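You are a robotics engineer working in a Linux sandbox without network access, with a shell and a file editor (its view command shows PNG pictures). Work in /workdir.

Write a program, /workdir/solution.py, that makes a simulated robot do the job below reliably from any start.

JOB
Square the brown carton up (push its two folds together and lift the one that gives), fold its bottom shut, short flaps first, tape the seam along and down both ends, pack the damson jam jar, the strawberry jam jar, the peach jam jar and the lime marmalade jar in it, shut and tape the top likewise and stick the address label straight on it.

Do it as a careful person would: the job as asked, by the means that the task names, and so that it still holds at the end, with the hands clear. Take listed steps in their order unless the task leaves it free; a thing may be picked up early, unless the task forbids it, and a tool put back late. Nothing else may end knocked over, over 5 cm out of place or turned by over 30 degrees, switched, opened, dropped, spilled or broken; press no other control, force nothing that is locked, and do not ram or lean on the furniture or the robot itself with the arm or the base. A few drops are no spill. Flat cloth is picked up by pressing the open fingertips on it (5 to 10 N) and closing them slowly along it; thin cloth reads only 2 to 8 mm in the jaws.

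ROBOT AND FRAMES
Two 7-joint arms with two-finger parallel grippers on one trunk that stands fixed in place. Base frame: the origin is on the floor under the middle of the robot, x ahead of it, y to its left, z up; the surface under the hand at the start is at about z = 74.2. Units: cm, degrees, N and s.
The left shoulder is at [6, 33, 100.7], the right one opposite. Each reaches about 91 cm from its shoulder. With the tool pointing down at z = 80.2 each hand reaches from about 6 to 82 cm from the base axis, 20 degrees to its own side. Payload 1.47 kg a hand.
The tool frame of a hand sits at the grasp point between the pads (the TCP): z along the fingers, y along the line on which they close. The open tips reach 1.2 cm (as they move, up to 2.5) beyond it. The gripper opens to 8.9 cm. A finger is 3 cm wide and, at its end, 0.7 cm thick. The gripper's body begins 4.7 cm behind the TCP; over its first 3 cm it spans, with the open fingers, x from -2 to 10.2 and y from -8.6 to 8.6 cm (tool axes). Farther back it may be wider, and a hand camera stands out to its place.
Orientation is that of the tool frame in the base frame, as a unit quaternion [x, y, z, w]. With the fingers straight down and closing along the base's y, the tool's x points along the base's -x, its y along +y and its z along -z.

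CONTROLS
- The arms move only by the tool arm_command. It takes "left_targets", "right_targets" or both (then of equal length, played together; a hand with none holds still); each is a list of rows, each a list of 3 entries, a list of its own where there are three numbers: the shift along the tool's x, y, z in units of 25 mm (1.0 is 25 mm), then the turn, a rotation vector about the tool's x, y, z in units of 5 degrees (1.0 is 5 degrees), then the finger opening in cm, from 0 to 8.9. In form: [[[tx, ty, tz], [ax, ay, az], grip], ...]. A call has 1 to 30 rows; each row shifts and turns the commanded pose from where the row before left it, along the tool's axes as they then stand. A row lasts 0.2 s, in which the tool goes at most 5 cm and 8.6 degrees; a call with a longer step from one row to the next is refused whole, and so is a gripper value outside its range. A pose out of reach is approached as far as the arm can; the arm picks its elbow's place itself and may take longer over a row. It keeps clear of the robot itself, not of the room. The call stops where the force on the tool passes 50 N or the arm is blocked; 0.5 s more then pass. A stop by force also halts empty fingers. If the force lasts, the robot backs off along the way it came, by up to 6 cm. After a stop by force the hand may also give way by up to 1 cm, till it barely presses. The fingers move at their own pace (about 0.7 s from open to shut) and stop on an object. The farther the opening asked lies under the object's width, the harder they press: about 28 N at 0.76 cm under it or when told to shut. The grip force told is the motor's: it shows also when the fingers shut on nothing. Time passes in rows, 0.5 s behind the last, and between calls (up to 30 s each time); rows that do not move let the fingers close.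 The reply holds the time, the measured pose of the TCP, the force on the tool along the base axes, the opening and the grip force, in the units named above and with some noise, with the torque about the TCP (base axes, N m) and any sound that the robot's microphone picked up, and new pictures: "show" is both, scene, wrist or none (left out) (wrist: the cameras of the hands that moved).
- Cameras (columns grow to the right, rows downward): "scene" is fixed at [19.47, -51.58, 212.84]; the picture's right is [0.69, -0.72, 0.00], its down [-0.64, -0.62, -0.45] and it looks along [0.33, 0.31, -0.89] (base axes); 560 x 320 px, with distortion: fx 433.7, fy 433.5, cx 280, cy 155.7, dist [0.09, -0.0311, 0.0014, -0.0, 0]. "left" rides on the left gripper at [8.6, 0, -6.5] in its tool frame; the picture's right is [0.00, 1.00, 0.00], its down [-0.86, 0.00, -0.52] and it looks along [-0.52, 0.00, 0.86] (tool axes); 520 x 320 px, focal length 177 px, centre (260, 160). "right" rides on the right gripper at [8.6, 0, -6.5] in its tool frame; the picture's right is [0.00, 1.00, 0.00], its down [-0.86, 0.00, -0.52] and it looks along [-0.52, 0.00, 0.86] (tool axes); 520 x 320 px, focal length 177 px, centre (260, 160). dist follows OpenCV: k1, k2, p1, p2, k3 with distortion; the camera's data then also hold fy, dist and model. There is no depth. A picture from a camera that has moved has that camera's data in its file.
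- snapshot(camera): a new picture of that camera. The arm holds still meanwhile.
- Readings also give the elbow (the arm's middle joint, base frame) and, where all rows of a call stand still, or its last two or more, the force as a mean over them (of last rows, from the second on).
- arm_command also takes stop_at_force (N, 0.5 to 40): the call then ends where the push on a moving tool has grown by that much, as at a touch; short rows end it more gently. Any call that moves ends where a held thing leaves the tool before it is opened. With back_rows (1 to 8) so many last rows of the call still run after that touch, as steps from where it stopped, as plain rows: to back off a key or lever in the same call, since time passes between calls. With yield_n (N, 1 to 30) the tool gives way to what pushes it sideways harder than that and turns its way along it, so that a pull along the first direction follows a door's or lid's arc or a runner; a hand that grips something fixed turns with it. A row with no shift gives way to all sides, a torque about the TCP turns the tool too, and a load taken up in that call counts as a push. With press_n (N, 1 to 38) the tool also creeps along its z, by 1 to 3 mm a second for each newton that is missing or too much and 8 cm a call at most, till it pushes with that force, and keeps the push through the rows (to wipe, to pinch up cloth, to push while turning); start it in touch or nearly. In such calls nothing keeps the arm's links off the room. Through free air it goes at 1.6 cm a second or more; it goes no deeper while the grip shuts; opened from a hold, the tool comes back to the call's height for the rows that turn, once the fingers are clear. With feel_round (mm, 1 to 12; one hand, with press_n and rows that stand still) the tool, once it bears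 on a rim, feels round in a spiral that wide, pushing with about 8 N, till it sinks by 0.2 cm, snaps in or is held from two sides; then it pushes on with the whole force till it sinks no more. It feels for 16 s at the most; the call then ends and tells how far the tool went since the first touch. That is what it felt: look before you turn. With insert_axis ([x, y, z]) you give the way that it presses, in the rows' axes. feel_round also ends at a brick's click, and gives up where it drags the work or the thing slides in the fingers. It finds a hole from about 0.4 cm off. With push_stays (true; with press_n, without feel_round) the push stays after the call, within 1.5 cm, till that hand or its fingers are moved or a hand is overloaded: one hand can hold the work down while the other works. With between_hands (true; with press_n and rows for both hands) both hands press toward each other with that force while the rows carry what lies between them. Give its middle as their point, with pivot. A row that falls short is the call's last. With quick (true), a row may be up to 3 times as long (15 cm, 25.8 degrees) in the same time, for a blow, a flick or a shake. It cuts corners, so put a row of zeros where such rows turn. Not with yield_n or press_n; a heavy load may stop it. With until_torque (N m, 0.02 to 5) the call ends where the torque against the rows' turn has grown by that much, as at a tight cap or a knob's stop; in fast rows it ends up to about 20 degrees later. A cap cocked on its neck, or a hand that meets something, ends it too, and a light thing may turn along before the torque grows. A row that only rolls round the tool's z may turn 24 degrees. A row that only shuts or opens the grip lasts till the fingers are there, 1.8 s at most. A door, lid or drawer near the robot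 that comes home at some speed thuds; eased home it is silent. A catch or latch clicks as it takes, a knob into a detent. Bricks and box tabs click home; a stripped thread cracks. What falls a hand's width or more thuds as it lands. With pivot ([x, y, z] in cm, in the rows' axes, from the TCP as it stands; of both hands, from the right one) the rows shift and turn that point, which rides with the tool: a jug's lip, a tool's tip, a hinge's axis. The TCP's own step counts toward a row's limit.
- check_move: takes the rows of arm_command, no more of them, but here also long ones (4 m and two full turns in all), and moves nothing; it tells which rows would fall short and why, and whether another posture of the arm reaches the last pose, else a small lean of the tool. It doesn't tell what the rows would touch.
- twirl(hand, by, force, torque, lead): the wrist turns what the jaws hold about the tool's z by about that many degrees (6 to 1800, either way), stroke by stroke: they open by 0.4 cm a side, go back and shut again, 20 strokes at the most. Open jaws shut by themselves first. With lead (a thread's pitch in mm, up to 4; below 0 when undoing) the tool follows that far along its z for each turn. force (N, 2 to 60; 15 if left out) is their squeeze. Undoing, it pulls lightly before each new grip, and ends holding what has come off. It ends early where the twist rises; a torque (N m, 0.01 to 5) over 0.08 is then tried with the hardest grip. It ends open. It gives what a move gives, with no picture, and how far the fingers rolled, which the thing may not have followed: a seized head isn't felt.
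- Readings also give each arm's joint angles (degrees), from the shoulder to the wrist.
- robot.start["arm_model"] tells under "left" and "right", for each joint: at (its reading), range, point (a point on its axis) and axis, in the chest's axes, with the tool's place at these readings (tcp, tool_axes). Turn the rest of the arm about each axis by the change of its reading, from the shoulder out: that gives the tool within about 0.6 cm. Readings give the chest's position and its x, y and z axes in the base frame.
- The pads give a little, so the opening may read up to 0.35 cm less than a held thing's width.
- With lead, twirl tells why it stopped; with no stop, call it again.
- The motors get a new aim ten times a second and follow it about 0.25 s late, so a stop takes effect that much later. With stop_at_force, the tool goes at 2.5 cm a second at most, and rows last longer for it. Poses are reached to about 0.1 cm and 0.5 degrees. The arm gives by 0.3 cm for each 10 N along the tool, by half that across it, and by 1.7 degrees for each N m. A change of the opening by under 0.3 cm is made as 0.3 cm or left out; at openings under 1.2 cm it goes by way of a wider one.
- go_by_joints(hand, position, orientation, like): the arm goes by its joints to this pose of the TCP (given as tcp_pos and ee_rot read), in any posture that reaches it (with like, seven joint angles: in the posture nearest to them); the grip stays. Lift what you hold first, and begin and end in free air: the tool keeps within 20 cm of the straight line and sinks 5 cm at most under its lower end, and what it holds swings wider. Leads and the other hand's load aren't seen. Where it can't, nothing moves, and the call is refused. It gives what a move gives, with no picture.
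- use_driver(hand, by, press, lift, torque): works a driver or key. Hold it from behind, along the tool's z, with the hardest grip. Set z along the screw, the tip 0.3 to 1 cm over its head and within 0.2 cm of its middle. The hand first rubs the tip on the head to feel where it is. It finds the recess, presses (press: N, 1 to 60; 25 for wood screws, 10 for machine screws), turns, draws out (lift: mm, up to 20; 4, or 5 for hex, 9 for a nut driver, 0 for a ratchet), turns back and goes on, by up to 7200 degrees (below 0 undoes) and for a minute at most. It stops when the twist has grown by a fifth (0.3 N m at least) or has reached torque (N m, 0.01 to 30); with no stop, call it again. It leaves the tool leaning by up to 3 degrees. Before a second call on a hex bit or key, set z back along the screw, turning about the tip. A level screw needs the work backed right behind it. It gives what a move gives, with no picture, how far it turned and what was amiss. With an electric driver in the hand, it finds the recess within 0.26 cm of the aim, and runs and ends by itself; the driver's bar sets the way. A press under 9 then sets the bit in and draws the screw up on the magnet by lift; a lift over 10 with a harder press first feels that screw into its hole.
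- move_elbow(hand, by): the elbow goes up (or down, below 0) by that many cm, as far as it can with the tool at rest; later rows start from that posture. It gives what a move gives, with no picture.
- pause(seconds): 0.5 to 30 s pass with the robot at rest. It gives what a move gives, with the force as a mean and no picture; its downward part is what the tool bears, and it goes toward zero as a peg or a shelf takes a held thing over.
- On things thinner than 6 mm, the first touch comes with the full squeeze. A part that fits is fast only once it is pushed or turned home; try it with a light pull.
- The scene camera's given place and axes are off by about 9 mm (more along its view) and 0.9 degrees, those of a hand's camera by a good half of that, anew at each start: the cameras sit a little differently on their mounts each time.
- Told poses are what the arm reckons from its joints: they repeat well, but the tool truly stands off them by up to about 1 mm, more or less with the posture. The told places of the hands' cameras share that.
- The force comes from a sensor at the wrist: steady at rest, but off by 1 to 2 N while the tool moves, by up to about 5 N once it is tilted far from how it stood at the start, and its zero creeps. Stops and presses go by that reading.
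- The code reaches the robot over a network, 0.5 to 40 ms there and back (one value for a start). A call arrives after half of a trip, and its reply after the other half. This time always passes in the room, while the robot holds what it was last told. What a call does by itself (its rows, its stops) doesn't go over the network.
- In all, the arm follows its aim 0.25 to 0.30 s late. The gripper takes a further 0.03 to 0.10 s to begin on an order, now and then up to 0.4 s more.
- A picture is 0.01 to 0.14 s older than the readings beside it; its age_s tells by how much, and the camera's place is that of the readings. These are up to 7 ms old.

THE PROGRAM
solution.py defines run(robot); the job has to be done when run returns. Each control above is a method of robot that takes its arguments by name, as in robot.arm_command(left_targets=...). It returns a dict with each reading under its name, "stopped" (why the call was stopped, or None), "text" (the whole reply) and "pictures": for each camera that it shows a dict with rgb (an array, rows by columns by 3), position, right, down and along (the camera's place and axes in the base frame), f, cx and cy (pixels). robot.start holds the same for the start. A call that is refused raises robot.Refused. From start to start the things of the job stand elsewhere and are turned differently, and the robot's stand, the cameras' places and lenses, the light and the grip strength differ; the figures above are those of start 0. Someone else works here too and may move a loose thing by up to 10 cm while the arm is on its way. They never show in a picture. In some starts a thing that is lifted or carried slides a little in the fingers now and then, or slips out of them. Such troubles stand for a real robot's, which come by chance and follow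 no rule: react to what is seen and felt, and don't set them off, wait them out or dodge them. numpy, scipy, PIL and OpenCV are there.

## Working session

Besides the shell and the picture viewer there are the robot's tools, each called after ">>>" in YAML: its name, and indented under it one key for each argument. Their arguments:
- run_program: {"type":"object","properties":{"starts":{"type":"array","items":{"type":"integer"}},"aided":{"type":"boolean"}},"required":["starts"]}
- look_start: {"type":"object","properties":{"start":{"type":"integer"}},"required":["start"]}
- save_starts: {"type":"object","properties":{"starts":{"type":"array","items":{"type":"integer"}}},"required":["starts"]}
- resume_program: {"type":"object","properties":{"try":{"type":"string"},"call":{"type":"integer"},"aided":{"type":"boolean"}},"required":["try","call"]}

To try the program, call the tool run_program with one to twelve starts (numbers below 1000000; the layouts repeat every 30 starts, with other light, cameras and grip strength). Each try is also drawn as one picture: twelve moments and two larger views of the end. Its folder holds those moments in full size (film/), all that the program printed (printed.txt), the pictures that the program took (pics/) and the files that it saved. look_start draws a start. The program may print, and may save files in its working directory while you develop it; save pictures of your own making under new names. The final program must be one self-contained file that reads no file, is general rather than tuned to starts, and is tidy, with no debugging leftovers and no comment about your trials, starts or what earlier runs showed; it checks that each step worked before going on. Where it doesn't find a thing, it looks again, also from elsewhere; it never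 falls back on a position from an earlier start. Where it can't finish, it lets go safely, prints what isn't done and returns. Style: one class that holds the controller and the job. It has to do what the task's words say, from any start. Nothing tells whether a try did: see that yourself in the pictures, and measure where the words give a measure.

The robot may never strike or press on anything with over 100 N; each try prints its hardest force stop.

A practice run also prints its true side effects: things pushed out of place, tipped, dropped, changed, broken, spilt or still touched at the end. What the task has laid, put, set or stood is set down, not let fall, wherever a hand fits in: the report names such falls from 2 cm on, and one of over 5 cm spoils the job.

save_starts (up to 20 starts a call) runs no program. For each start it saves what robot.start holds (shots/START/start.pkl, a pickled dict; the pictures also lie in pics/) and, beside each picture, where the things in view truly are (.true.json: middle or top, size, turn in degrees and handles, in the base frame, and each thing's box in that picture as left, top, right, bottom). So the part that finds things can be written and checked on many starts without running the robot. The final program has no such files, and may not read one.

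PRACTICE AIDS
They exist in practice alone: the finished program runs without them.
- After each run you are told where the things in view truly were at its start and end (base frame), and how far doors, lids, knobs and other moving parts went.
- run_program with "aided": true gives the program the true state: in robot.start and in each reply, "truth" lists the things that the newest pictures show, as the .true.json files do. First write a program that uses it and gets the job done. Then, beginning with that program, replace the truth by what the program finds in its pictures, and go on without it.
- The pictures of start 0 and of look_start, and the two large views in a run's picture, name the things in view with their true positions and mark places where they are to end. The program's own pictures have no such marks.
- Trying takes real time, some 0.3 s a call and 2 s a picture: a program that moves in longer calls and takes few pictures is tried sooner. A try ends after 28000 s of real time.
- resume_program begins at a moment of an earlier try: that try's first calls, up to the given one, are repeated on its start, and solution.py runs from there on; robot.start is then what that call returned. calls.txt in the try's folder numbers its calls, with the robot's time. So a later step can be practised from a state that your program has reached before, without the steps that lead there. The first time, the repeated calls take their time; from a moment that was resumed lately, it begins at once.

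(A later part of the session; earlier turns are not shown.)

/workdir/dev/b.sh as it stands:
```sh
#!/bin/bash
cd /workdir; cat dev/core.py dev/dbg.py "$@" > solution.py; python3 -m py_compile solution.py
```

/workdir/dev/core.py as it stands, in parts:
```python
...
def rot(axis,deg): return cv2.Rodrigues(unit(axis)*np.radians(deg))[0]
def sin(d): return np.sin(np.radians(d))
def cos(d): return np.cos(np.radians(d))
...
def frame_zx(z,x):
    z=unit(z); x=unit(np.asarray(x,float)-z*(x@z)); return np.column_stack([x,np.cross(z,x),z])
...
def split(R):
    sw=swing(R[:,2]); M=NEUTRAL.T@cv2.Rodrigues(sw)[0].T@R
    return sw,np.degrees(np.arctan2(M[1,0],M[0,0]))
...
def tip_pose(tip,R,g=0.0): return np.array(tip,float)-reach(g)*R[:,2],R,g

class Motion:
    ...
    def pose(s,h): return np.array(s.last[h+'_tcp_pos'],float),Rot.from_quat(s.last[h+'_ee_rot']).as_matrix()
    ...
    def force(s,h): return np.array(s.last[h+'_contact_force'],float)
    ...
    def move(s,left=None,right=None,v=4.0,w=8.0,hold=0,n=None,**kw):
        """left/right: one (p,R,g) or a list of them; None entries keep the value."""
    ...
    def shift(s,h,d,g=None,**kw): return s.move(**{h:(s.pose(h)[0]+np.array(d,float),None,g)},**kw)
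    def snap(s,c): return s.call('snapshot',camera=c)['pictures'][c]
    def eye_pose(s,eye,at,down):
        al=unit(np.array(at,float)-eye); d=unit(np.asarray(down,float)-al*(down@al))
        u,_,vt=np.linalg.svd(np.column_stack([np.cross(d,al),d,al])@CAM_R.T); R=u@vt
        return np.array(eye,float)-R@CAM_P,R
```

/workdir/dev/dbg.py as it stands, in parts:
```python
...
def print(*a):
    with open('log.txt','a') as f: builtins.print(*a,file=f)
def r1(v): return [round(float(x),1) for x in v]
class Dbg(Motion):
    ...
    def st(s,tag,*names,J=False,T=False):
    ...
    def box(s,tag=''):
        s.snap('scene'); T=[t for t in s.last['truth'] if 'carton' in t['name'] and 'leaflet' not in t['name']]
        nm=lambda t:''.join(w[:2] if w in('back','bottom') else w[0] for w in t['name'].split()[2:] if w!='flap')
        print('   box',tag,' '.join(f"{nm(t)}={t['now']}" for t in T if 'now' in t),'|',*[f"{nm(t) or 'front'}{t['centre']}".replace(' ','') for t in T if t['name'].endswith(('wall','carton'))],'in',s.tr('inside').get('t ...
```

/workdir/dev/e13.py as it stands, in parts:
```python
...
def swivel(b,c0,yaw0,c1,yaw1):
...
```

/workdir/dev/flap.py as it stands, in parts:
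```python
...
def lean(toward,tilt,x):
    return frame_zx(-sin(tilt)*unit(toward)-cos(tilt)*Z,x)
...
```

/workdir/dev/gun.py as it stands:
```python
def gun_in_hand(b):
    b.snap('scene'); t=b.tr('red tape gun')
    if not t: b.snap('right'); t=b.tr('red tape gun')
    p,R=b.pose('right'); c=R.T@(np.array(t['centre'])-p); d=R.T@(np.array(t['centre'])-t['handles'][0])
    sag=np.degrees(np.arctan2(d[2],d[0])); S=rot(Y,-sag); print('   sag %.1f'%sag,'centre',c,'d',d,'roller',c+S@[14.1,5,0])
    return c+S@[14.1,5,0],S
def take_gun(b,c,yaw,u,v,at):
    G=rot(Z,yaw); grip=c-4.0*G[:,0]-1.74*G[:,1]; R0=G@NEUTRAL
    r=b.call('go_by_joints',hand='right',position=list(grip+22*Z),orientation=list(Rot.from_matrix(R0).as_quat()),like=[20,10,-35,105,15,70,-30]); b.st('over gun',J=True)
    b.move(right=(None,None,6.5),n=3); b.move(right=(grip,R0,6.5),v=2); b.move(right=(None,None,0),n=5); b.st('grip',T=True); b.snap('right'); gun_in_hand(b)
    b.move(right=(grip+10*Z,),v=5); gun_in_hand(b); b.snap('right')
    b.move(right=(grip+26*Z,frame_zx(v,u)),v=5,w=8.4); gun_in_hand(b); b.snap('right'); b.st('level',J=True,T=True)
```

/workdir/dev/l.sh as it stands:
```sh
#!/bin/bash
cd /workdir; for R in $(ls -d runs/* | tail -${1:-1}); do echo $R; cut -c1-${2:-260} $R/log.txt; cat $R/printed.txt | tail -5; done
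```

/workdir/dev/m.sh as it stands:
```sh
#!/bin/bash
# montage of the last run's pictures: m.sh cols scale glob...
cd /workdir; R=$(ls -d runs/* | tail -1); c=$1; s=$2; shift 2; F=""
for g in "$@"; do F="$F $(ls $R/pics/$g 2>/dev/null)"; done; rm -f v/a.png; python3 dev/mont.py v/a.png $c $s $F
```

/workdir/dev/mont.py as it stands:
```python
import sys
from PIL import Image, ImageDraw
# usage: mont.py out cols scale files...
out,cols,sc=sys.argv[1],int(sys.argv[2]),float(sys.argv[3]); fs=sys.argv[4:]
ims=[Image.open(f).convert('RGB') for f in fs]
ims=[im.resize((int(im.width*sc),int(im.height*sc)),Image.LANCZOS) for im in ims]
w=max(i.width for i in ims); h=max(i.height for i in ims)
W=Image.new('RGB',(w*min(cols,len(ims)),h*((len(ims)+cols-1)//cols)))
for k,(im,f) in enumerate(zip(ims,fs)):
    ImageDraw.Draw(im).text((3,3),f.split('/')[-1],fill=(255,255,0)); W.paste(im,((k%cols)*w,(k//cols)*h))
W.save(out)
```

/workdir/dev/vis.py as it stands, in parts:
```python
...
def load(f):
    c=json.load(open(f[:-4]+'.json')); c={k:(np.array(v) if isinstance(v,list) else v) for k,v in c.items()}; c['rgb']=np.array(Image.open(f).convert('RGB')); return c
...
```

View /workdir/runs/035_start0/film.png

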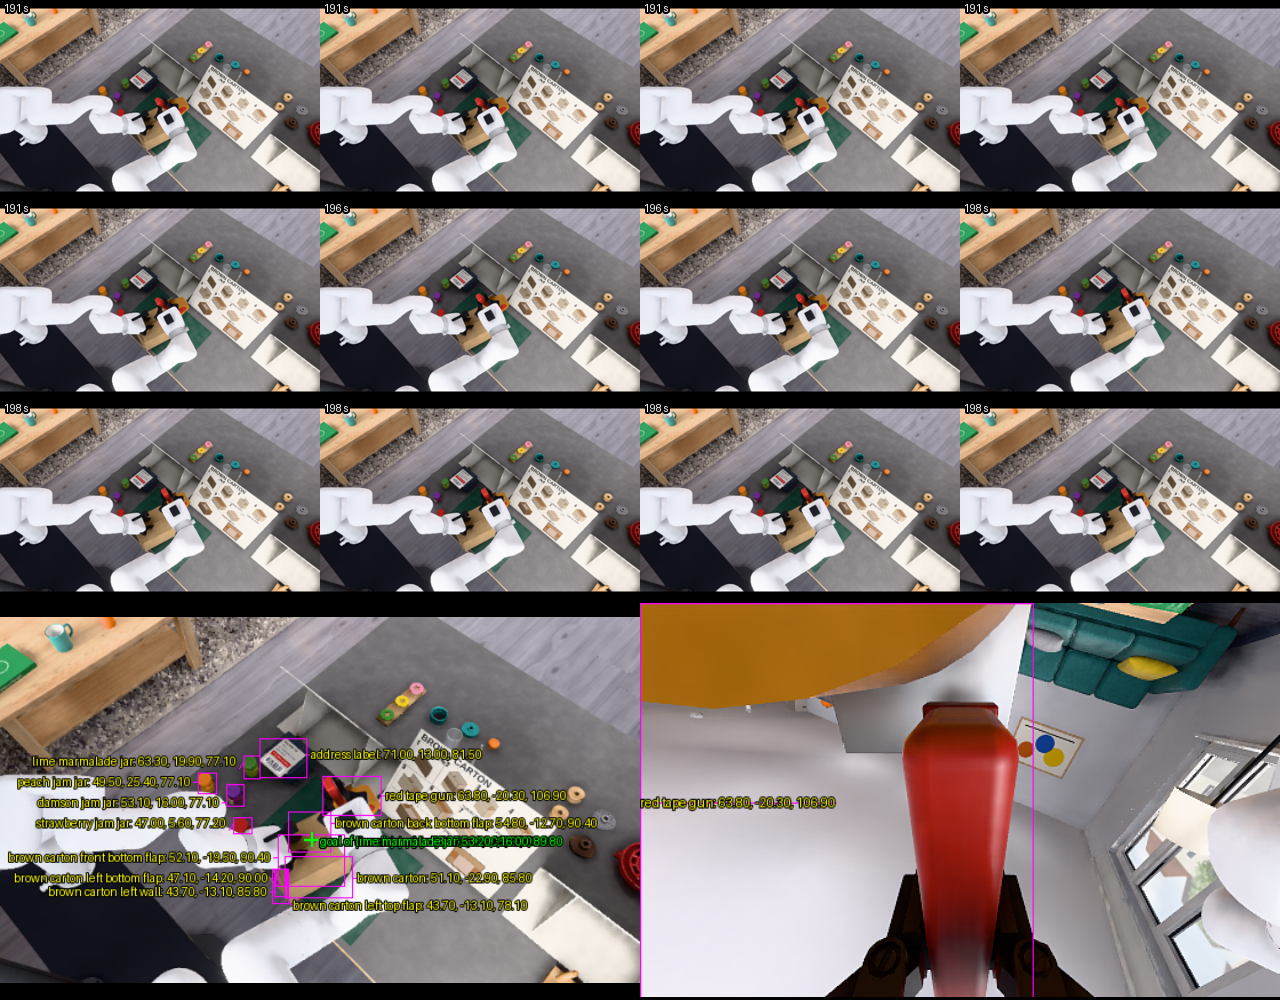

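```bash
cd /workdir
cat > dev/e21.py <<'E'
def run(robot):
    b=Dbg(robot); u=rot(Z,-21)@X; v=np.cross(Z,u); top=np.array([56.5,-17.2,90.76]); roller=np.array([18.08,3.3,0.43]); S=rot(Y,-1.2)
    def gun(s,h,psi,t=0):
        R=frame_zx(v,u*sin(psi)-Z*cos(psi))@S.T; return top+s*u+h*Z+t*v-R@roller,R,0
    def T(tag):
        p,R=b.pose('right'); q=p+R@roller-top; B=np.array([u,v,Z])
        print(b.ncall,tag,r1(B@q),'F',r1(B@b.force('right')),'L',r1(B@b.force('left')),b.last.get('sound') or '',[l for l in b.last['text'].split('\n') if 'ound' in l] or '')
    b.shift('left',-0.8*Z,hold=3); T('start')
    for s in(12,11.7,11.4,11.2):
        b.move(right=gun(s,-4.5,3),v=0.5,hold=2); T('in')
    for h in(-4,-3,-2,-1,0):
        b.move(right=gun(11.2,h,3),v=0.5,hold=2); T('wall')
    for a in(30,60,90):
        b.move(right=gun(10.3+1.0*cos(a),1.0*sin(a),3+a/6),v=0.3,w=3,hold=2); T('edge')
    for s in(9,8,6,4,2):
        b.move(right=gun(s,0.95,18),v=0.6,hold=2); T('top')
    b.box()
    for h in(2,4,7):
        b.move(right=gun(2,h,18),v=0.6,hold=2); T('lift')
    b.snap('left'); b.box()
E
dev/b.sh dev/flap.py dev/gun.py dev/e21.py
```

```text
(no output)
```

>>> resume_program:
  try: "031_start0"
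  call: 120
  aided: true

```text
start 0: the program ran to its end; ended at 201 s after 24 calls; force stops 0; side effects: jam carton back bottom is still touched; jam carton front bottom is still touched; jp gun is still touched; picture: runs/036_start0/film.png
truly, at the start (base frame, cm): brown carton middle [60.0, -11.0, 74.4], turned -90.0 degrees; damson jam jar middle [53.1, 16.0, 77.1], turned -117.0 degrees; brown carton inside top [56.0, -11.0, 81.5], turned -90.0 degrees; strawberry jam jar middle [47.0, 5.7, 77.2], turned 133.0 degrees; peach jam jar middle [49.5, 25.4, 77.1], turned 138.0 degrees; lime marmalade jar middle [63.3, 19.9, 77.1], turned 174.0 degrees; address label middle [71.0, 13.0, 81.5], turned -90.0 degrees; brown carton left bottom flap middle [52.3, -8.0, 75.0], turned to 0.0 degrees (shut 90.0, open 0.0); brown carton front bottom flap middle [51.9, -11.0, 74.4], turned to 0.0 degrees (shut 90.0, open 0.0); brown carton back bottom flap middle [51.9, -25.0, 75.3], turned to 0.0 degrees (shut 90.0, open 0.0); brown carton left wall middle [60.0, -8.0, 75.0], turned to 2.0 degrees (shut 90.0, open 0.0); brown carton back wall middle [60.0, -25.0, 75.3], turned to 178.0 degrees (shut 90.0, open 0.0); brown carton left top flap middle [67.7, -8.0, 75.0], turned to 0.0 degrees (shut 90.0, open 0.0); brown carton front top flap middle [68.1, -11.0, 74.4], turned to 0.0 degrees (shut 90.0, open 0.0); brown carton back top flap middle [68.1, -25.0, 75.3], turned to 0.0 degrees (shut 90.0, open 0.0)
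truly, at the end (base frame, cm): brown carton middle [53.7, -23.9, 85.8], turned -21.0 degrees; damson jam jar middle [53.1, 16.0, 77.1], turned -117.0 degrees; brown carton inside top [56.3, -17.2, 89.8], turned -21.0 degrees; strawberry jam jar middle [47.0, 5.6, 77.2], turned 131.0 degrees; peach jam jar middle [49.5, 25.4, 77.1], turned 138.0 degrees; lime marmalade jar middle [63.3, 19.9, 77.1], turned 174.0 degrees; address label middle [71.0, 13.0, 81.5], turned -90.0 degrees; brown carton left bottom flap middle [50.3, -15.0, 90.0], turned to 90.0 degrees (shut 90.0, open 0.0); red tape gun middle [58.8, -18.1, 112.7], turned -21.0 degrees; brown carton left wall middle [47.0, -13.6, 85.8], turned to 88.1 degrees (shut 90.0, open 0.0); brown carton front bottom flap middle [54.9, -20.6, 90.4], turned to 90.3 degrees (shut 90.0, open 0.0); brown carton back bottom flap middle [58.0, -14.0, 90.4], turned to 90.3 degrees (shut 90.0, open 0.0); brown carton back wall middle [59.3, -10.7, 85.8], turned to 91.9 degrees (shut 90.0, open 0.0); brown carton left top flap middle [47.0, -13.6, 78.1], turned to 0.0 degrees (shut 90.0, open 0.0); brown carton front top flap middle [53.7, -23.8, 77.7], turned to 1.6 degrees (shut 90.0, open 0.0); label feeder middle [73.6, 13.0, 77.7], turned -90.0 degrees
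truly, parts that move: brown carton left bottom flap turns from 90 (shut) to 0 (open) degrees: 0 at the start, 0 to 90 on the way, 90 at the end; brown carton front bottom flap turns from 90 (shut) to 0 (open) degrees: 0 at the start, 0 to 90.3 on the way, 90.3 at the end; brown carton back bottom flap turns from 90 (shut) to 0 (open) degrees: 0 at the start, 0 to 90.4 on the way, 90.3 at the end; brown carton left wall turns from 90 (shut) to 0 (open) degrees: 2 at the start, 2 to 88.1 on the way, 88.1 at the end; brown carton back wall turns from 90 (shut) to 0 (open) degrees: 178 at the start, 91.9 to 178 on the way, 91.9 at the end; brown carton left top flap turns from 90 (shut) to 0 (open) degrees: 0 at the start, 0 to 0 on the way, 0 at the end; brown carton front top flap turns from 90 (shut) to 0 (open) degrees: 0 at the start, 0 to 1.6 on the way, 1.6 at the end; brown carton back top flap turns from 90 (shut) to 0 (open) degrees: 0 at the start, 0 to 0 on the way, 0 at the end
```

```bash
cd /workdir; dev/l.sh 1 300; dev/m.sh 2 1.6 '*_left.png'
```

```text
runs/036_start0
1 start [12.9, -0.1, -4.2] F [1.2, 0.1, -3.7] L [-2.4, 1.0, 20.6]  
2 in [11.9, 0.0, -4.5] F [1.4, 0.2, -3.6] L [-2.1, 1.0, 21.0]  
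3 in [11.7, -0.0, -4.6] F [1.3, 0.4, -3.4] L [-2.4, 1.1, 21.1]  
4 in [11.6, -0.1, -4.5] F [2.9, 0.2, -3.3] L [-2.2, 1.0, 21.0]  
5 in [11.5, -0.0, -4.5] F [4.7, 0.2, -4.2] L [-2.1, 0.9, 21.0]  
6 wall [11.4, -0.1, -3.9] F [6.4, -0.2, -3.4] L [-2.4, 0.9, 21.1]  
7 wall [11.3, 0.0, -3.1] F [6.4, -0.2, -3.9] L [-2.3, 1.0, 21.1]  
8 wall [11.2, -0.1, -1.9] F [7.0, 0.1, -4.3] L [-2.5, 1.1, 21.2]  
9 wall [11.2, -0.0, -1.0] F [6.7, 0.1, -4.3] L [-2.2, 1.1, 21.1]  
10 wall [11.0, 0.2, 0.1] F [4.5, 0.1, -1.4] L [-1.9, 1.0, 21.1]  
11 edge [10.9, 0.0, 0.4] F [3.2, 0.6, -1.1] L [-1.9, 1.0, 20.9]  
12 edge [10.6, 0.0, 0.8] F [1.3, 0.2, -3.5] L [-1.8, 0.9, 20.8]  
13 edge [10.3, -0.1, 1.0] F [2.1, 0.2, -2.6] L [-1.8, 0.9, 20.8]  
14 top [9.1, 0.0, 1.1] F [2.0, 0.1, 1.2] L [-1.7, 0.8, 20.8]  
15 top [8.1, -0.0, 1.1] F [2.4, -0.1, 3.3] L [-1.4, 0.8, 20.6]  
16 top [6.2, 0.1, 1.1] F [2.6, -0.2, 6.3] L [-1.4, 0.9, 20.6]  
17 top [4.2, -0.0, 1.1] F [3.0, 0.1, 8.2] L [-1.2, 0.7, 20.5]  
18 top [2.1, 0.1, 1.1] F [3.0, 0.2, 9.3] L [-1.4, 0.8, 20.6]  
   box  lbo=90.0 lw=88.1 fbo=90.3 babo=90.4 baw=91.9 rbo=90.0 lt=0.0 ft=1.6 | front[53.7,-23.9,85.8] lw[47.0,-13.6,85.8] baw[59.3,-10.7,85.8] in [56.2, -17.2, 89.8] -21.0
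20 lift [1.4, -0.0, 1.3] F [1.3, 0.3, -3.5] L [-1.7, 0.7, 20.8]  
21 lift [2.1, -0.0, 4.1] F [1.8, 0.1, -3.5] L [-1.7, 0.6, 20.8]  
22 lift [2.1, 0.0, 7.0] F [1.5, 0.2, -3.3] L [-1.7, 0.7, 21.0]  
   box  lbo=90.0 lw=88.1 fbo=90.3 babo=90.3 baw=91.9 rbo=90.0 lt=0.0 ft=1.6 | front[53.7,-23.9,85.8] lw[47.0,-13.6,85.8] baw[59.3,-10.7,85.8] in [56.3, -17.2, 89.8] -21.0
```

View /workdir/v/a.png

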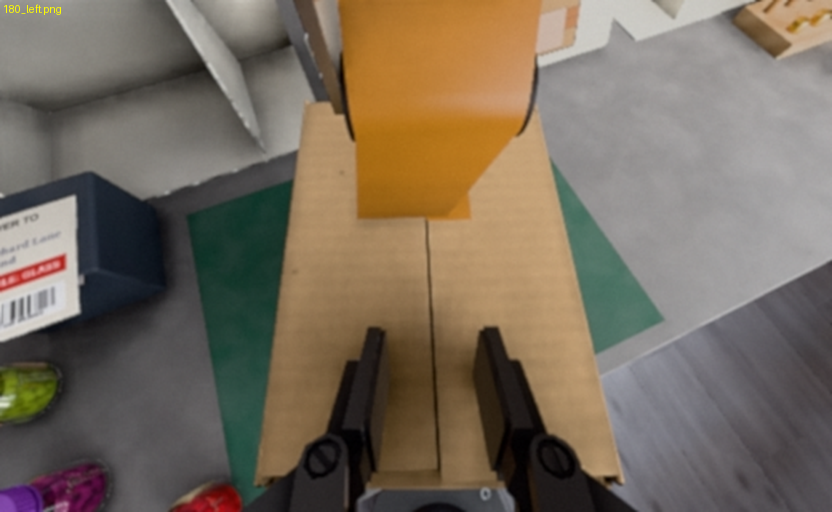

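```bash
cd /workdir
cat > dev/e22.py <<'E'
def run(robot):
    b=Dbg(robot); u=rot(Z,-21)@X; v=np.cross(Z,u); top=np.array([56.5,-17.2,90.76]); roller=np.array([18.08,3.3,0.43]); S=rot(Y,-1.2)
    def gun(s,h,psi,t=0):
        R=frame_zx(v,u*sin(psi)-Z*cos(psi))@S.T; return top+s*u+h*Z+t*v-R@roller,R,0
    def T(tag):
        p,R=b.pose('right'); q=p+R@roller-top; B=np.array([u,v,Z])
        print(b.ncall,tag,r1(B@q),'F',r1(B@b.force('right')),'L',r1(B@b.force('left')),b.last.get('sound') or '',[l for l in b.last['text'].split('\n') if 'ound' in l] or '')
    T('start')
    b.shift('left',3*Z-3*u,v=1.5); T('left off'); b.box()
    R=lean(-u+v,50,Z); A=lambda h,back=0:tip_pose(top+1*u+1*v+h*Z+1.5*R[:,0]+back*v,R,0)
    b.move(left=[(b.pose('left')[0]+12*v,),A(3,10)]); b.st('side',J=True); b.snap('left')
    for s,p in((0,22),(-2,28),(-4,34),(-6,40),(-8,45)):
        b.move(right=gun(s,0.95,p),v=0.6,w=4,hold=2); T('top')
    b.st('',J=True); b.box()
    b.move(left=[A(3),A(0.3)],v=2); b.move(left=A(-0.8),v=0.4,hold=2); T('anchor'); b.snap('left')
    b.move(right=gun(-10.3,1.0,50),v=0.6,hold=2); T('edge')
    for a in(30,60,90):
        b.move(right=gun(-10.3-0.9*sin(a),1.0*cos(a),50+a/9),v=0.3,w=3,hold=2); T('edge')
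    for h in(-1.5,-3,-4.5,-6):
        b.move(right=gun(-11.2,h,60),v=0.5,hold=2); T('wall')
    b.st('',J=True); b.box(); b.snap('scene')
    for p in(52,45,40,35,30,25):
        b.move(right=gun(-11.2-max(0,2.56*cos(p)-1.08*sin(p)-1.2)*0.7,-6,p),v=0.5,w=3,hold=2); T('cut %d'%p)
    for s in(-13,-16):
        b.move(right=gun(s,-6,25),v=0.6,hold=2); T('away')
    b.move(right=gun(-18,2,25),v=1.5,hold=2); T('away')
    b.move(left=[A(3),A(5,10),(*b.eye_pose(top-20*u+22*v+8*Z,top-10*u-2*Z,-Z),0)]); b.snap('left'); b.box()
E
dev/b.sh dev/flap.py dev/gun.py dev/e22.py
```

```text
(no output)
```

>>> resume_program:
  try: "036_start0"
  call: 138
  aided: true

```text
start 0: the program ran to its end; ended at 246 s after 35 calls; force stops 0; side effects: jp gun is still touched; picture: runs/037_start0/film.png
truly, at the start (base frame, cm): brown carton middle [60.0, -11.0, 74.4], turned -90.0 degrees; damson jam jar middle [53.1, 16.0, 77.1], turned -117.0 degrees; brown carton inside top [56.0, -11.0, 81.5], turned -90.0 degrees; strawberry jam jar middle [47.0, 5.7, 77.2], turned 133.0 degrees; peach jam jar middle [49.5, 25.4, 77.1], turned 138.0 degrees; lime marmalade jar middle [63.3, 19.9, 77.1], turned 174.0 degrees; address label middle [71.0, 13.0, 81.5], turned -90.0 degrees; brown carton left bottom flap middle [52.3, -8.0, 75.0], turned to 0.0 degrees (shut 90.0, open 0.0); brown carton front bottom flap middle [51.9, -11.0, 74.4], turned to 0.0 degrees (shut 90.0, open 0.0); brown carton back bottom flap middle [51.9, -25.0, 75.3], turned to 0.0 degrees (shut 90.0, open 0.0); brown carton left wall middle [60.0, -8.0, 75.0], turned to 2.0 degrees (shut 90.0, open 0.0); brown carton back wall middle [60.0, -25.0, 75.3], turned to 178.0 degrees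 (shut 90.0, open 0.0); brown carton left top flap middle [67.7, -8.0, 75.0], turned to 0.0 degrees (shut 90.0, open 0.0); brown carton front top flap middle [68.1, -11.0, 74.4], turned to 0.0 degrees (shut 90.0, open 0.0); brown carton back top flap middle [68.1, -25.0, 75.3], turned to 0.0 degrees (shut 90.0, open 0.0)
truly, at the end (base frame, cm): brown carton middle [54.6, -24.3, 85.8], turned -20.0 degrees; brown carton inside top [57.1, -17.6, 89.8], turned -20.0 degrees; strawberry jam jar middle [47.0, 5.6, 77.2], turned 131.0 degrees; lime marmalade jar middle [63.3, 19.9, 77.1], turned 174.0 degrees; address label middle [71.0, 13.0, 81.5], turned -90.0 degrees; red tape gun middle [38.3, -10.4, 107.8], turned -30.0 degrees; brown carton left wall middle [47.7, -14.2, 85.8], turned to 88.1 degrees (shut 90.0, open 0.0); brown carton left bottom flap middle [51.0, -15.5, 90.0], turned to 90.0 degrees (shut 90.0, open 0.0); brown carton back wall middle [59.9, -11.0, 85.8], turned to 91.9 degrees (shut 90.0, open 0.0); brown carton back bottom flap middle [58.7, -14.3, 90.4], turned to 90.3 degrees (shut 90.0, open 0.0); brown carton left top flap middle [47.7, -14.2, 78.1], turned to 0.0 degrees (shut 90.0, open 0.0); brown carton back top flap middle [59.9, -10.9, 77.7], turned to -0.1 degrees (shut 90.0, open 0.0); brown carton front bottom flap middle [55.8, -21.0, 90.4], turned to 90.2 degrees (shut 90.0, open 0.0); brown carton right bottom flap middle [63.5, -19.8, 90.0], turned to 90.0 degrees (shut 90.0, open 0.0); brown carton front top flap middle [54.7, -24.2, 77.7], turned to 1.5 degrees (shut 90.0, open 0.0); label feeder middle [73.6, 13.0, 77.7], turned -90.0 degrees
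truly, parts that move: brown carton left bottom flap turns from 90 (shut) to 0 (open) degrees: 0 at the start, 0 to 90 on the way, 90 at the end; brown carton front bottom flap turns from 90 (shut) to 0 (open) degrees: 0 at the start, 0 to 90.3 on the way, 90.2 at the end; brown carton back bottom flap turns from 90 (shut) to 0 (open) degrees: 0 at the start, 0 to 90.4 on the way, 90.3 at the end; brown carton left wall turns from 90 (shut) to 0 (open) degrees: 2 at the start, 2 to 88.1 on the way, 88.1 at the end; brown carton back wall turns from 90 (shut) to 0 (open) degrees: 178 at the start, 91.9 to 178 on the way, 91.9 at the end; brown carton left top flap turns from 90 (shut) to 0 (open) degrees: 0 at the start, 0 to 0 on the way, 0 at the end; brown carton front top flap turns from 90 (shut) to 0 (open) degrees: 0 at the start, 0 to 1.6 on the way, 1.5 at the end; brown carton back top flap turns from 90 (shut) to 0 (open) degrees: 0 at the start, -0.1 to 0.7 on the way, -0.1 at the end
```

```bash
cd /workdir; dev/l.sh 1 300; R=$(ls -d runs/* | tail -1); python3 dev/mont.py v/a.png 2 1.5 $R/pics/*_left.png $(ls $R/pics/*_scene.png | tail -1)
```

```text
runs/037_start0
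0 start [2.2, 0.1, 1.1] F [3.0, 0.2, 9.3] L [-1.4, 0.8, 20.6]  
1 left off [2.1, 0.1, 1.1] F [1.9, 0.5, 10.5] L [0.9, 0.0, -0.2]  
   box  lbo=90.0 lw=88.1 fbo=90.3 babo=90.3 baw=91.9 lt=0.0 rbo=90.0 ft=0.8 | front[53.6,-23.8,85.8] lw[46.9,-13.5,85.8] baw[59.2,-10.6,85.8] in [56.2, -17.1, 89.8] -21.0
3 side L [61.8,-8.1,95.0] F [0.7,-0.5,0.2] w0.0 [-130,-52,126,72,-86,-64,90] R [57.0,-14.8,110.0] F [2.2,-0.4,10.5] w2.2 [-9,-2,2,130,97,78,33]
5 top [0.2, -0.1, 1.1] F [2.9, -0.3, 9.7] L [0.2, -0.2, 0.4]  
6 top [-2.1, -0.0, 1.0] F [1.5, 0.3, 9.6] L [0.2, -0.0, 0.4]  
7 top [-4.0, 0.1, 1.0] F [2.7, 0.2, 7.0] L [0.3, -0.1, 0.3]  
8 top [-6.1, -0.1, 0.9] F [1.2, -0.1, 6.5] L [0.3, 0.1, 0.3]  
9 top [-8.1, -0.1, 0.9] F [1.8, 0.5, 4.8] L [0.2, -0.0, 0.3]  
9  L [61.8,-8.1,95.0] F [0.2,-0.1,0.3] w0.0 [-130,-52,126,73,-86,-64,90] R [40.1,-8.4,106.8] F [1.8,-0.2,4.8] w2.2 [-3,-36,7,164,108,73,4]
   box  babo=90.3 baw=91.9 rbo=90.0 lbo=90.0 fbo=90.3 rw=88.1 lw=88.1 bat=0.7 lt=0.0 | front[53.6,-23.8,85.8] baw[59.2,-10.6,85.8] rw[65.9,-20.9,85.8] lw[46.9,-13.5,85.8] in [56.2, -17.1, 89.8] -21.0
12 anchor [-8.1, -0.2, 0.9] F [1.0, -0.1, 5.8] L [-1.3, 1.0, 7.6]  
14 edge [-11.0, 0.1, 0.3] F [-2.5, 0.3, 1.3] L [-0.4, 0.6, 7.5]  
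15 edge [-10.5, -0.0, 1.0] F [1.5, -0.1, -3.6] L [0.9, 0.2, 7.9]  
16 edge [-11.1, 0.1, 0.5] F [1.6, 0.1, -3.5] L [0.9, 0.0, 7.9]  
17 edge [-11.2, -0.0, 0.2] F [-1.4, 0.2, 0.0] L [1.1, -0.0, 7.6]  
  !! 18  ["right hand out of reach, approached as far as the arm can: row 3 (row 3: the arm would meet the robot's body; short by 0.4 cm and 0.0 degrees)"] [[12.8, -46.6, 4.4, 177.3, 118.5, 63.9, -17.5]]
18 wall [-11.2, 0.1, 0.1] F [-5.5, 0.2, 5.3] L [1.7, 0.2, 7.4]  
  !! 19  ["right hand out of reach, approached as far as the arm can: row 1 (row 1: the arm would meet the robot's body; short by 0.5 cm and 0.0 degrees)"] [[12.8, -46.6, 4.3, 177.3, 118.5, 63.9, -17.5]]
19 wall [-11.2, 0.1, 0.1] F [-5.6, 0.3, 5.4] L [1.8, 0.4, 7.4]  
  !! 20  ["right hand out of reach, approached as far as the arm can: row 1 (row 1: the arm would meet the robot's body; short by 0.5 cm and 0.0 degrees)"] [[12.8, -46.6, 4.3, 177.3, 118.5, 63.9, -17.5]]
20 wall [-11.2, 0.1, 0.1] F [-5.5, 0.3, 5.3] L [1.9, 0.2, 7.5]  
  !! 21  ["right hand out of reach, approached as far as the arm can: row 1 (row 1: the arm would meet the robot's body; short by 0.5 cm and 0.0 degrees)"] [[12.8, -46.6, 4.3, 177.3, 118.5, 63.9, -17.5]]
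21 wall [-11.2, 0.1, 0.1] F [-5.6, 0.3, 5.2] L [1.6, 0.3, 7.4]  
21  L [58.3,-17.5,91.7] F [1.6,-0.3,7.4] w0.0 [-122,-55,128,72,-83,-55,94] R [33.7,-5.8,102.4] F [-5.1,2.3,5.2] w2.2 [12,-46,4,177,118,63,-17]
   box  babo=90.3 fbo=90.3 rbo=90.0 lbo=90.0 baw=91.9 rw=88.1 lw=88.1 ft=1.1 lt=0.0 | front[53.7,-23.9,85.8] baw[59.3,-10.6,85.8] rw[66.0,-20.9,85.8] lw[47.0,-13.6,85.8] in [56.3, -17.2, 89.8] -21.0
24 cut 52 [-11.3, -0.3, -6.7] F [1.6, -0.0, -3.7] L [2.2, 0.6, 8.1]  
25 cut 45 [-11.2, 0.0, -6.0] F [1.2, 0.1, -3.5] L [2.0, 0.6, 8.1]  
26 cut 40 [-11.3, 0.0, -6.0] F [-0.1, 0.2, -3.3] L [2.2, 0.5, 8.0]  
27 cut 35 [-11.6, 0.0, -6.0] F [-2.9, 0.3, -0.6] L [2.4, 0.3, 7.8]  
28 cut 30 [-11.7, 0.2, -5.9] F [-7.7, 0.3, 2.4] L [4.6, 0.3, 7.4]  
29 cut 25 [-12.0, -0.1, -6.0] F [-12.8, -2.3, 4.8] L [9.5, 1.6, 7.3]  
30 away [-12.2, -0.2, -6.1] F [1.4, 0.2, -3.1] L [3.1, 1.0, 7.9]  
31 away [-16.0, -0.1, -6.0] F [1.4, 0.5, -3.4] L [2.6, 1.0, 7.9]  
32 away [-18.0, 0.1, 2.0] F [1.5, 0.0, -3.2] L [2.2, 1.0, 7.9]  
  !! 33 stopped in row 14 (left hand): the arm was blocked (hand on something outside); the commanded pose is now the measured one ['left hand out of reach, approached as far as the arm can: row 14 (row 14: joint 3, 6 at its end (1 is at the shoulder); short by 1.2 cm and 4.0 degrees)'] [[-160.0, -5
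   box  lw=88.1 lbo=90.0 baw=91.9 babo=90.3 lt=0.0 bat=-0.1 fbo=90.2 rbo=90.0 ft=1.5 | front[54.6,-24.3,85.8] lw[47.7,-14.2,85.8] baw[59.9,-11.0,85.8] in [57.1, -17.6, 89.8] -20.0
```

View /workdir/v/a.png

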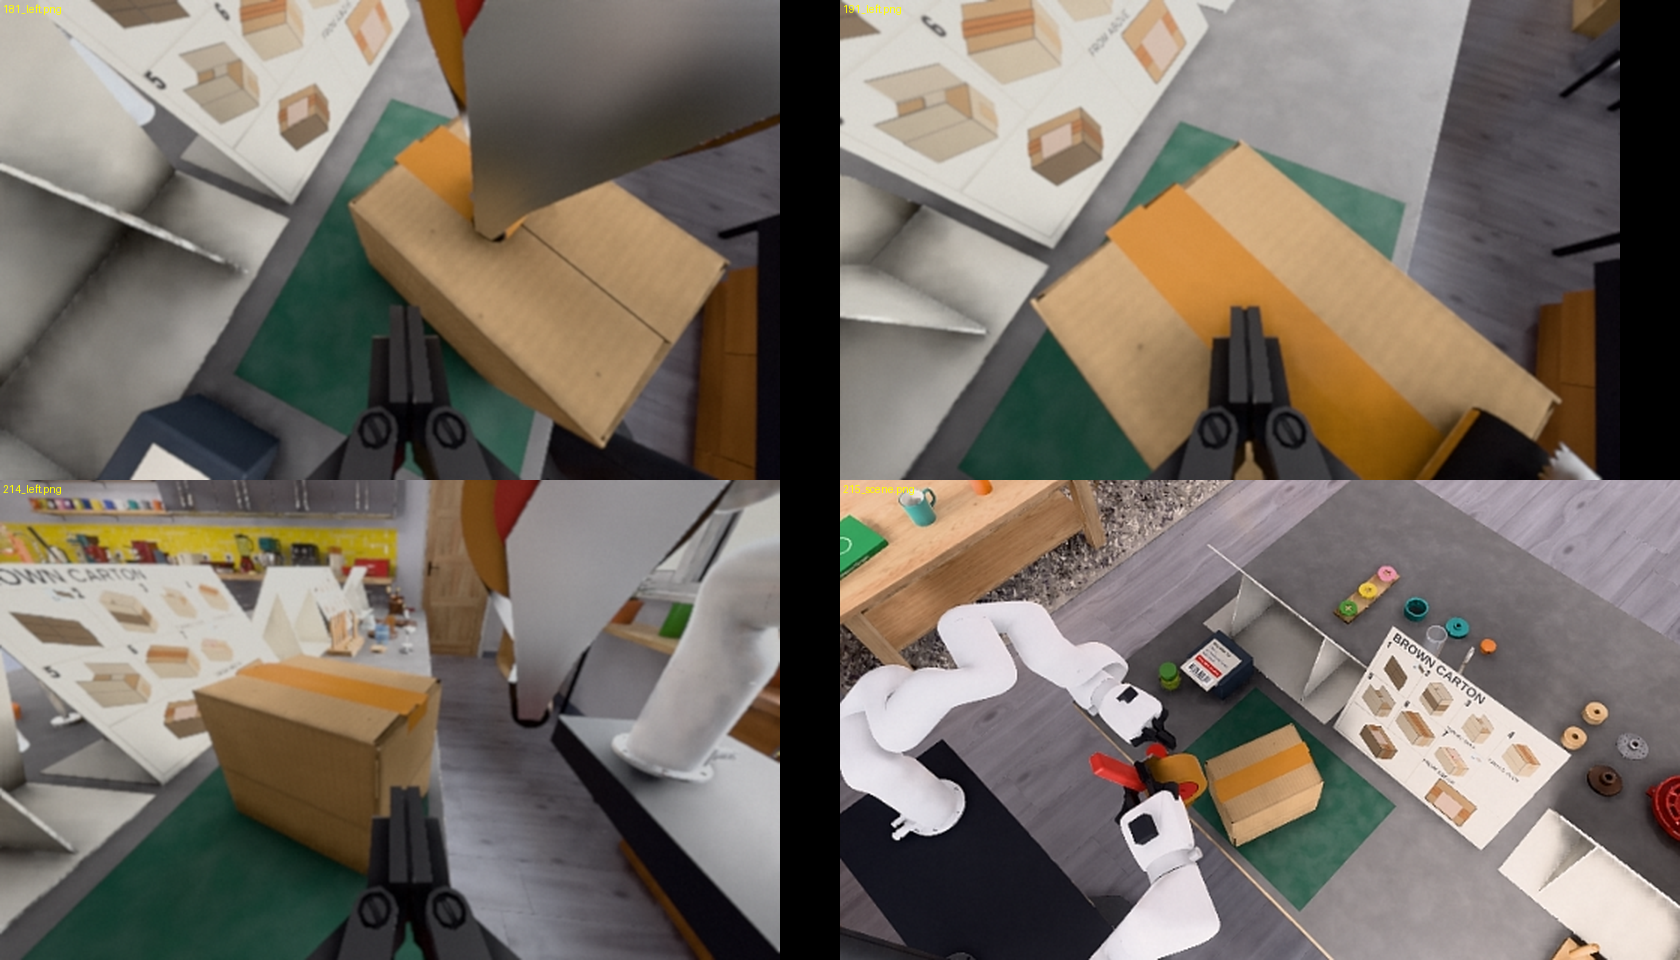

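```bash
cd /workdir
cat dev/kin.py dev/off.py dev/e13.py; python3 - <<'E'
import json,glob,numpy as np
for s in range(30):
    D={}
    for f in glob.glob(f'/workdir/shots/{s}/pics/*.true.json'):
        T=json.load(open(f)); T=T['things'] if isinstance(T,dict) else T
        for t in T: D[t['name']]=t
    g=lambda n:(tuple(round(x) for x in D[n]['centre'][:2])+(round(D[n].get('yaw',0)),)) if n in D else None
    print(s,'C',g('brown carton'),'lab',g('address label'),'gun',g('red tape gun'),'jars',*[(g(n) or (0,0))[:2] for n in('damson jam jar','strawberry jam jar','peach jam jar','lime marmalade jar')])
E
```

```text
class Arm:
    def __init__(s,model,chest_p,chest_R):
        s.q0=np.radians(model['at']); s.lo,s.hi=np.radians(model['range']).T
        s.pt=np.array(model['point'])@chest_R+chest_p
        s.ax=np.array([unit(a) for a in model['axis']])@chest_R
        s.p=np.array(model['tcp'])@chest_R+chest_p; s.R=(np.array(model['tool_axes'])@chest_R).T
        u,_,vt=np.linalg.svd(s.R); s.R=u@vt
    def fk(s,q):
        R=np.eye(3); t=np.zeros(3); P=[];A=[]
        for i in range(7):
            P.append(R@s.pt[i]+t); A.append(R@s.ax[i])
            Q=cv2.Rodrigues(s.ax[i]*(q[i]-s.q0[i]))[0]
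            t=t+R@(s.pt[i]-Q@s.pt[i]); R=R@Q
        return R@s.p+t,R@s.R,np.array(P),np.array(A)
    def ik(s,p,R,q,iters=60,center=0.0):
        q=np.array(q,float); mid=(s.lo+s.hi)/2; half=(s.hi-s.lo)/2
        for it in range(iters):
            pp,RR,P,A=s.fk(q)
            e=np.r_[(p-pp)/30,cv2.Rodrigues(R@RR.T)[0].ravel()]
            err=np.linalg.norm(e)
            if err<1e-3 and (center==0 or it>iters//2): break
            J=np.vstack([np.cross(A,pp-P).T/30,A.T])
            Ji=J.T@np.linalg.inv(J@J.T+1e-3*np.eye(6))
            dq=Ji@e
            if center: dq+=(np.eye(7)-Ji@J)@(-center*((q-mid)/half)**5)
            m=np.abs(dq).max(); q=np.clip(q+dq*min(1,0.4/max(m,1e-9)),s.lo,s.hi)
        return q,err
exec(open('/workdir/dev/lib0.py').read()); exec(open('/workdir/dev/kin.py').read())
st=pickle.load(open('/workdir/shots/0/start.pkl','rb'))
A={h:Arm(st['arm_model'][h],np.array(st['chest position']),np.array(st['chest axes'])) for h in('left','right')}
np.set_printoptions(precision=1,suppress=True,linewidth=200)
def sols(h,p,R,n=40,seed=0):
    a=A[h]; rng=np.random.default_rng(seed); out=[]
    for k in range(n):
        q=a.lo+(a.hi-a.lo)*rng.uniform(0.15,0.85,7)
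        q,e=a.ik(np.array(p,float),R,q,80,center=0.3)
        if e<3e-3:
            m=np.degrees(np.minimum(q-a.lo,a.hi-q).min())
            if not any(np.abs(q-o[1]).max()<0.5 for o in out): out.append((m,q))
    out.sort(key=lambda o:-o[0]); return out
def show(h,p,R,k=4):
    for m,q in sols(h,p,R)[:k]: print(h,p,'margin %.0f'%m,np.degrees(q),'elbow',A[h].fk(q)[2][3],'wrist',A[h].fk(q)[2][4])
SIDE={'left':1,'right':-1}
def clamp_pose(h,c,ax,al,half):
    f=np.cross(ax,Z); r=cos(al)*Z+sin(al)*f; R=frame_zx(-SIDE[h]*ax*cos(40)-r*sin(40),cos(al)*f-sin(al)*Z)
    return tip_pose(c+SIDE[h]*ax*half-0.7*R[:,1]*np.sign(R[:,1]@r),R,0)
def turn(b,c0,ax0,half,c1,ax1,zs):
    P=lambda c,ax,al,d:{h:clamp_pose(h,c,ax,al,half+d) for h in HANDS}
    b.move(**P(c0+12*Z,ax0,-70,3)); b.move(**P(c0,ax0,-70,2.5),v=3); b.st('pre',J=True)
    b.move(**P(c0,ax0,-70,0.3),v=0.6)
    b.move(left=(None,),right=(None,),n=8,press_n=10,between_hands=True); b.st('clamp')
    pts=[b.tip(h)-clamp_pose(h,c0,ax0,-70,half)[0]-2.5*b.pose(h)[1][:,2]+c0+SIDE[h]*ax0*half for h in HANDS]; half=(pts[0]-pts[1])@ax0/2; c0=(pts[0]+pts[1])/2; print('half',half,c0)
    way=[]
    for f in np.linspace(0,1,13):
        c=c0+(c1-c0)*f; c[2]=zs; way.append(P(c,unit(ax0+(ax1-ax0)*f),-70+90*f,0))
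    b.move(**{h:[w[h] for w in way] for h in HANDS},v=2,press_n=10,between_hands=True); b.st('turned',J=True)
    b.move(**{h:(b.pose(h)[0]+(c1[2]+0.8-zs)*Z,) for h in HANDS},v=2,press_n=10,between_hands=True)
    b.move(**{h:(b.pose(h)[0]-0.85*Z,) for h in HANDS},v=0.3); b.st('down')
    b.move(**{h:(b.pose(h)[0]+SIDE[h]*3.5*ax1,) for h in HANDS},v=0.6)
    b.move(**{h:(b.pose(h)[0]+14*Z-4*X,) for h in HANDS}); b.box()
def centre(b):
    b.snap('scene'); return (np.array(b.tr('left wall')['centre'])+b.tr('right wall')['centre'])/2
def swivel(b,c0,yaw0,c1,yaw1):
    def P(f,dz,g):
        G=rot(Z,yaw0+(yaw1-yaw0)*f); c=c0+(c1-c0)*f
        return tip_pose(c-7.19*G[:,1]+(7.6+dz)*Z,G@NEUTRAL,g)
    b.move(left=([42,18,105],NEUTRAL),right=[(b.pose('right')[0]+6*Z,),P(0,9,4)]); b.move(right=P(0,0,4),v=3); b.move(right=(None,None,0),n=4); b.st('pinch',J=True)
    p,R=b.pose('right'); d=(p-P(0,0,4)[0])[2]; way=[]
    for f in np.linspace(0,1,9):
        q,Q,_=P(f,0,4); way.append((q+d*Z,Q,0))
    b.move(right=way,v=1.5,w=5); b.st('swivelled',J=True); b.move(right=(None,None,4),n=3); b.shift('right',9*Z); b.box()
def on_flap(c,out,half,hz,along,R,r,phi,finger=None):
    d=cos(phi)*Z-sin(phi)*out; n=cos(phi)*out+sin(phi)*Z
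    thick=0.35 if finger is not None else 0.7
    p=c+out*half+hz*Z+along+r*d+n*(0.38+1.5*abs(n@R[:,0])+thick*abs(n@R[:,1]))
    return tip_pose(p,R,0) if finger is None else tip_pose(p-out*(finger/2+0.35),R,finger)
def up(P,dz): return (P[0]+dz*Z,)+tuple(P[1:])
def shut(b,c,beta):
    u=rot(Z,-beta)@X; v=np.cross(Z,u); RL=frame_zx(sin(50)*u-cos(50)*Z,Z); RR=frame_zx(-Z,-v)
    near=lambda phi:on_flap(c,-u,10,4.2,1.4*v,RL,np.interp(phi,[0,80],[5,3.4]),phi)
    far=lambda phi:on_flap(c,u,10,4.2,-2.3*v,RR,5.2,phi,8.9)
    b.move(left=[up(near(-20),12),near(-20)],right=[up(far(-20),10),far(-20)]); b.st('ready',J=True)
    for phis in((0,15,30,45),(60,75,84)):
        b.move(left=[near(p) for p in phis],right=[far(min(p,60)) for p in phis],v=1.2); b.st('short'); b.box()
    b.move(right=[far(p) for p in(70,80,91)],v=1); b.st('both'); b.box()
    lf=lambda phi,s=-6,r=5:on_flap(c,v,7,4.58,s*u,RL,r,phi)
    p0=b.pose('left')[0]
    b.move(left=[(p0-7*u+5*Z,),(p0-7*u+5*Z+9*v,),lf(-20)],v=3); b.st('round',J=True)
    for phis in((0,15,30,45),(60,75,86)):
        b.move(left=[lf(p) for p in phis],v=1.2); b.st('left long'); b.box()
    rf=lambda phi:on_flap(c,-v,7,4.58,5*u,RR,4.6,phi)
    b.shift('right',11*Z,v=2); b.box()
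    b.move(right=[up(rf(-20),7),rf(-20)],v=3)
    for phis in((0,15,30,45),(60,75,89)):
        b.move(right=[rf(p) for p in phis],v=1.2); b.st('right long'); b.box()
    hold=lambda dz,t,g:tip_pose(c-6.5*u+t*v+(4.96+dz)*Z+1.5*RL[:,0],RL,g)
    b.move(left=[hold(0.6,2,0),hold(0.6,0,4.5)],n=3); b.move(left=hold(-0.1,0,4.5),v=0.4); b.st('hold',J=True)
    b.shift('right',12*Z); b.box(); b.snap('right'); b.snap('left')
def run(robot):
    b=Dbg(robot)
    turn(b,np.array([56.9,-12.5,83]),Y,10.4,np.array([57.4,-15,85.78]),Y,90)
    c=centre(b); swivel(b,c,-90,np.array([56,-17,c[2]]),-23)
    c=centre(b); shut(b,c,23)
0 C (60, -11, -90) lab (71, 13, -90) gun None jars (53, 16) (47, 6) (50, 25) (63, 20)
1 C None lab (66, 8, -90) gun None jars (42, 15) (51, 21) (44, 6) (57, 5)
2 C None lab (76, 8, -90) gun None jars (56, 11) (58, 2) (64, 21) (65, 2)
3 C (65, -14, -72) lab (68, 7, -92) gun None jars (45, 10) (56, 6) (57, 19) (47, 21)
4 C (65, -14, -75) lab (71, 13, -90) gun None jars (54, 23) (52, 14) (61, 10) (67, 24)
5 C None lab (66, 3, -90) gun None jars (49, 4) (41, -1) (56, 2) (48, 17)
6 C None lab (71, 18, -90) gun None jars (49, 30) (59, 31) (49, 11) (59, 14)
7 C None lab (76, 8, -90) gun None jars (64, 18) (57, 7) (67, 11) (67, 3)
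8 C (60, -21, -71) lab (69, 2, -89) gun None jars (48, 16) (53, 4) (73, 13) (58, 16)
9 C None lab (71, -2, -90) gun None jars (48, 9) (53, -3) (58, 11) (62, 0)
10 C (66, -4, -79) lab (75, 18, -87) gun None jars (54, 20) (64, 22) (64, 14) (72, 29)
11 C (69, -24, -77) lab (71, 3, -87) gun None jars (59, 0) (60, 17) (71, 18) (59, 8)
12 C (61, -16, -66) lab (74, 13, -83) gun None jars (54, 25) (56, 6) (66, 26) (58, 15)
13 C None lab (80, 8, -88) gun None jars (62, 13) (60, 2) (82, 20) (69, 6)
14 C (51, -16, -62) lab (66, 13, -90) gun None jars (49, 20) (58, 26) (46, 11) (55, 11)
15 C None lab (74, -2, -82) gun None jars (64, 12) (51, 5) (52, -3) (60, 0)
16 C (62, -20, -90) lab (75, 8, -85) gun None jars (53, 16) (53, 4) (65, 18) (63, 5)
17 C None lab (71, 3, -90) gun None jars (58, 3) (49, 4) (54, 14) (69, 16)
18 C None lab (71, 4, -86) gun None jars (53, 2) (61, -6) (53, -6) (60, 11)
19 C None lab (86, 13, -90) gun None jars (65, 21) (65, 11) (75, 24) (74, 10)
20 C (67, -27, -88) lab (81, 0, -89) gun None jars (59, 5) (59, -5) (67, 11) (70, -2)
21 C (61, -10, -96) lab (75, 12, -92) gun None jars (60, 25) (53, 12) (73, 24) (61, 8)
22 C None lab (81, 8, -90) gun (73, -58, 11) jars (60, 21) (60, 8) (71, 21) (68, 4)
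23 C (60, -13, -109) lab (71, 13, -90) gun None jars (52, 20) (60, 9) (50, 9) (64, 24)
24 C None lab (76, 18, -90) gun None jars (54, 29) (51, 10) (65, 32) (64, 14)
25 C None lab (75, 19, -90) gun None jars (54, 13) (67, 31) (55, 22) (64, 15)
26 C None lab (76, 13, -90) gun None jars (54, 23) (66, 17) (69, 24) (55, 7)
27 C None lab (76, 18, -90) gun None jars (67, 31) (54, 24) (66, 17) (58, 16)
28 C (67, -31, -98) lab (79, -1, -87) gun None jars (60, -6) (58, 11) (69, 10) (68, -9)
29 C None lab (65, 4, -82) gun None jars (49, 7) (42, 2) (64, 17) (51, -2)
```

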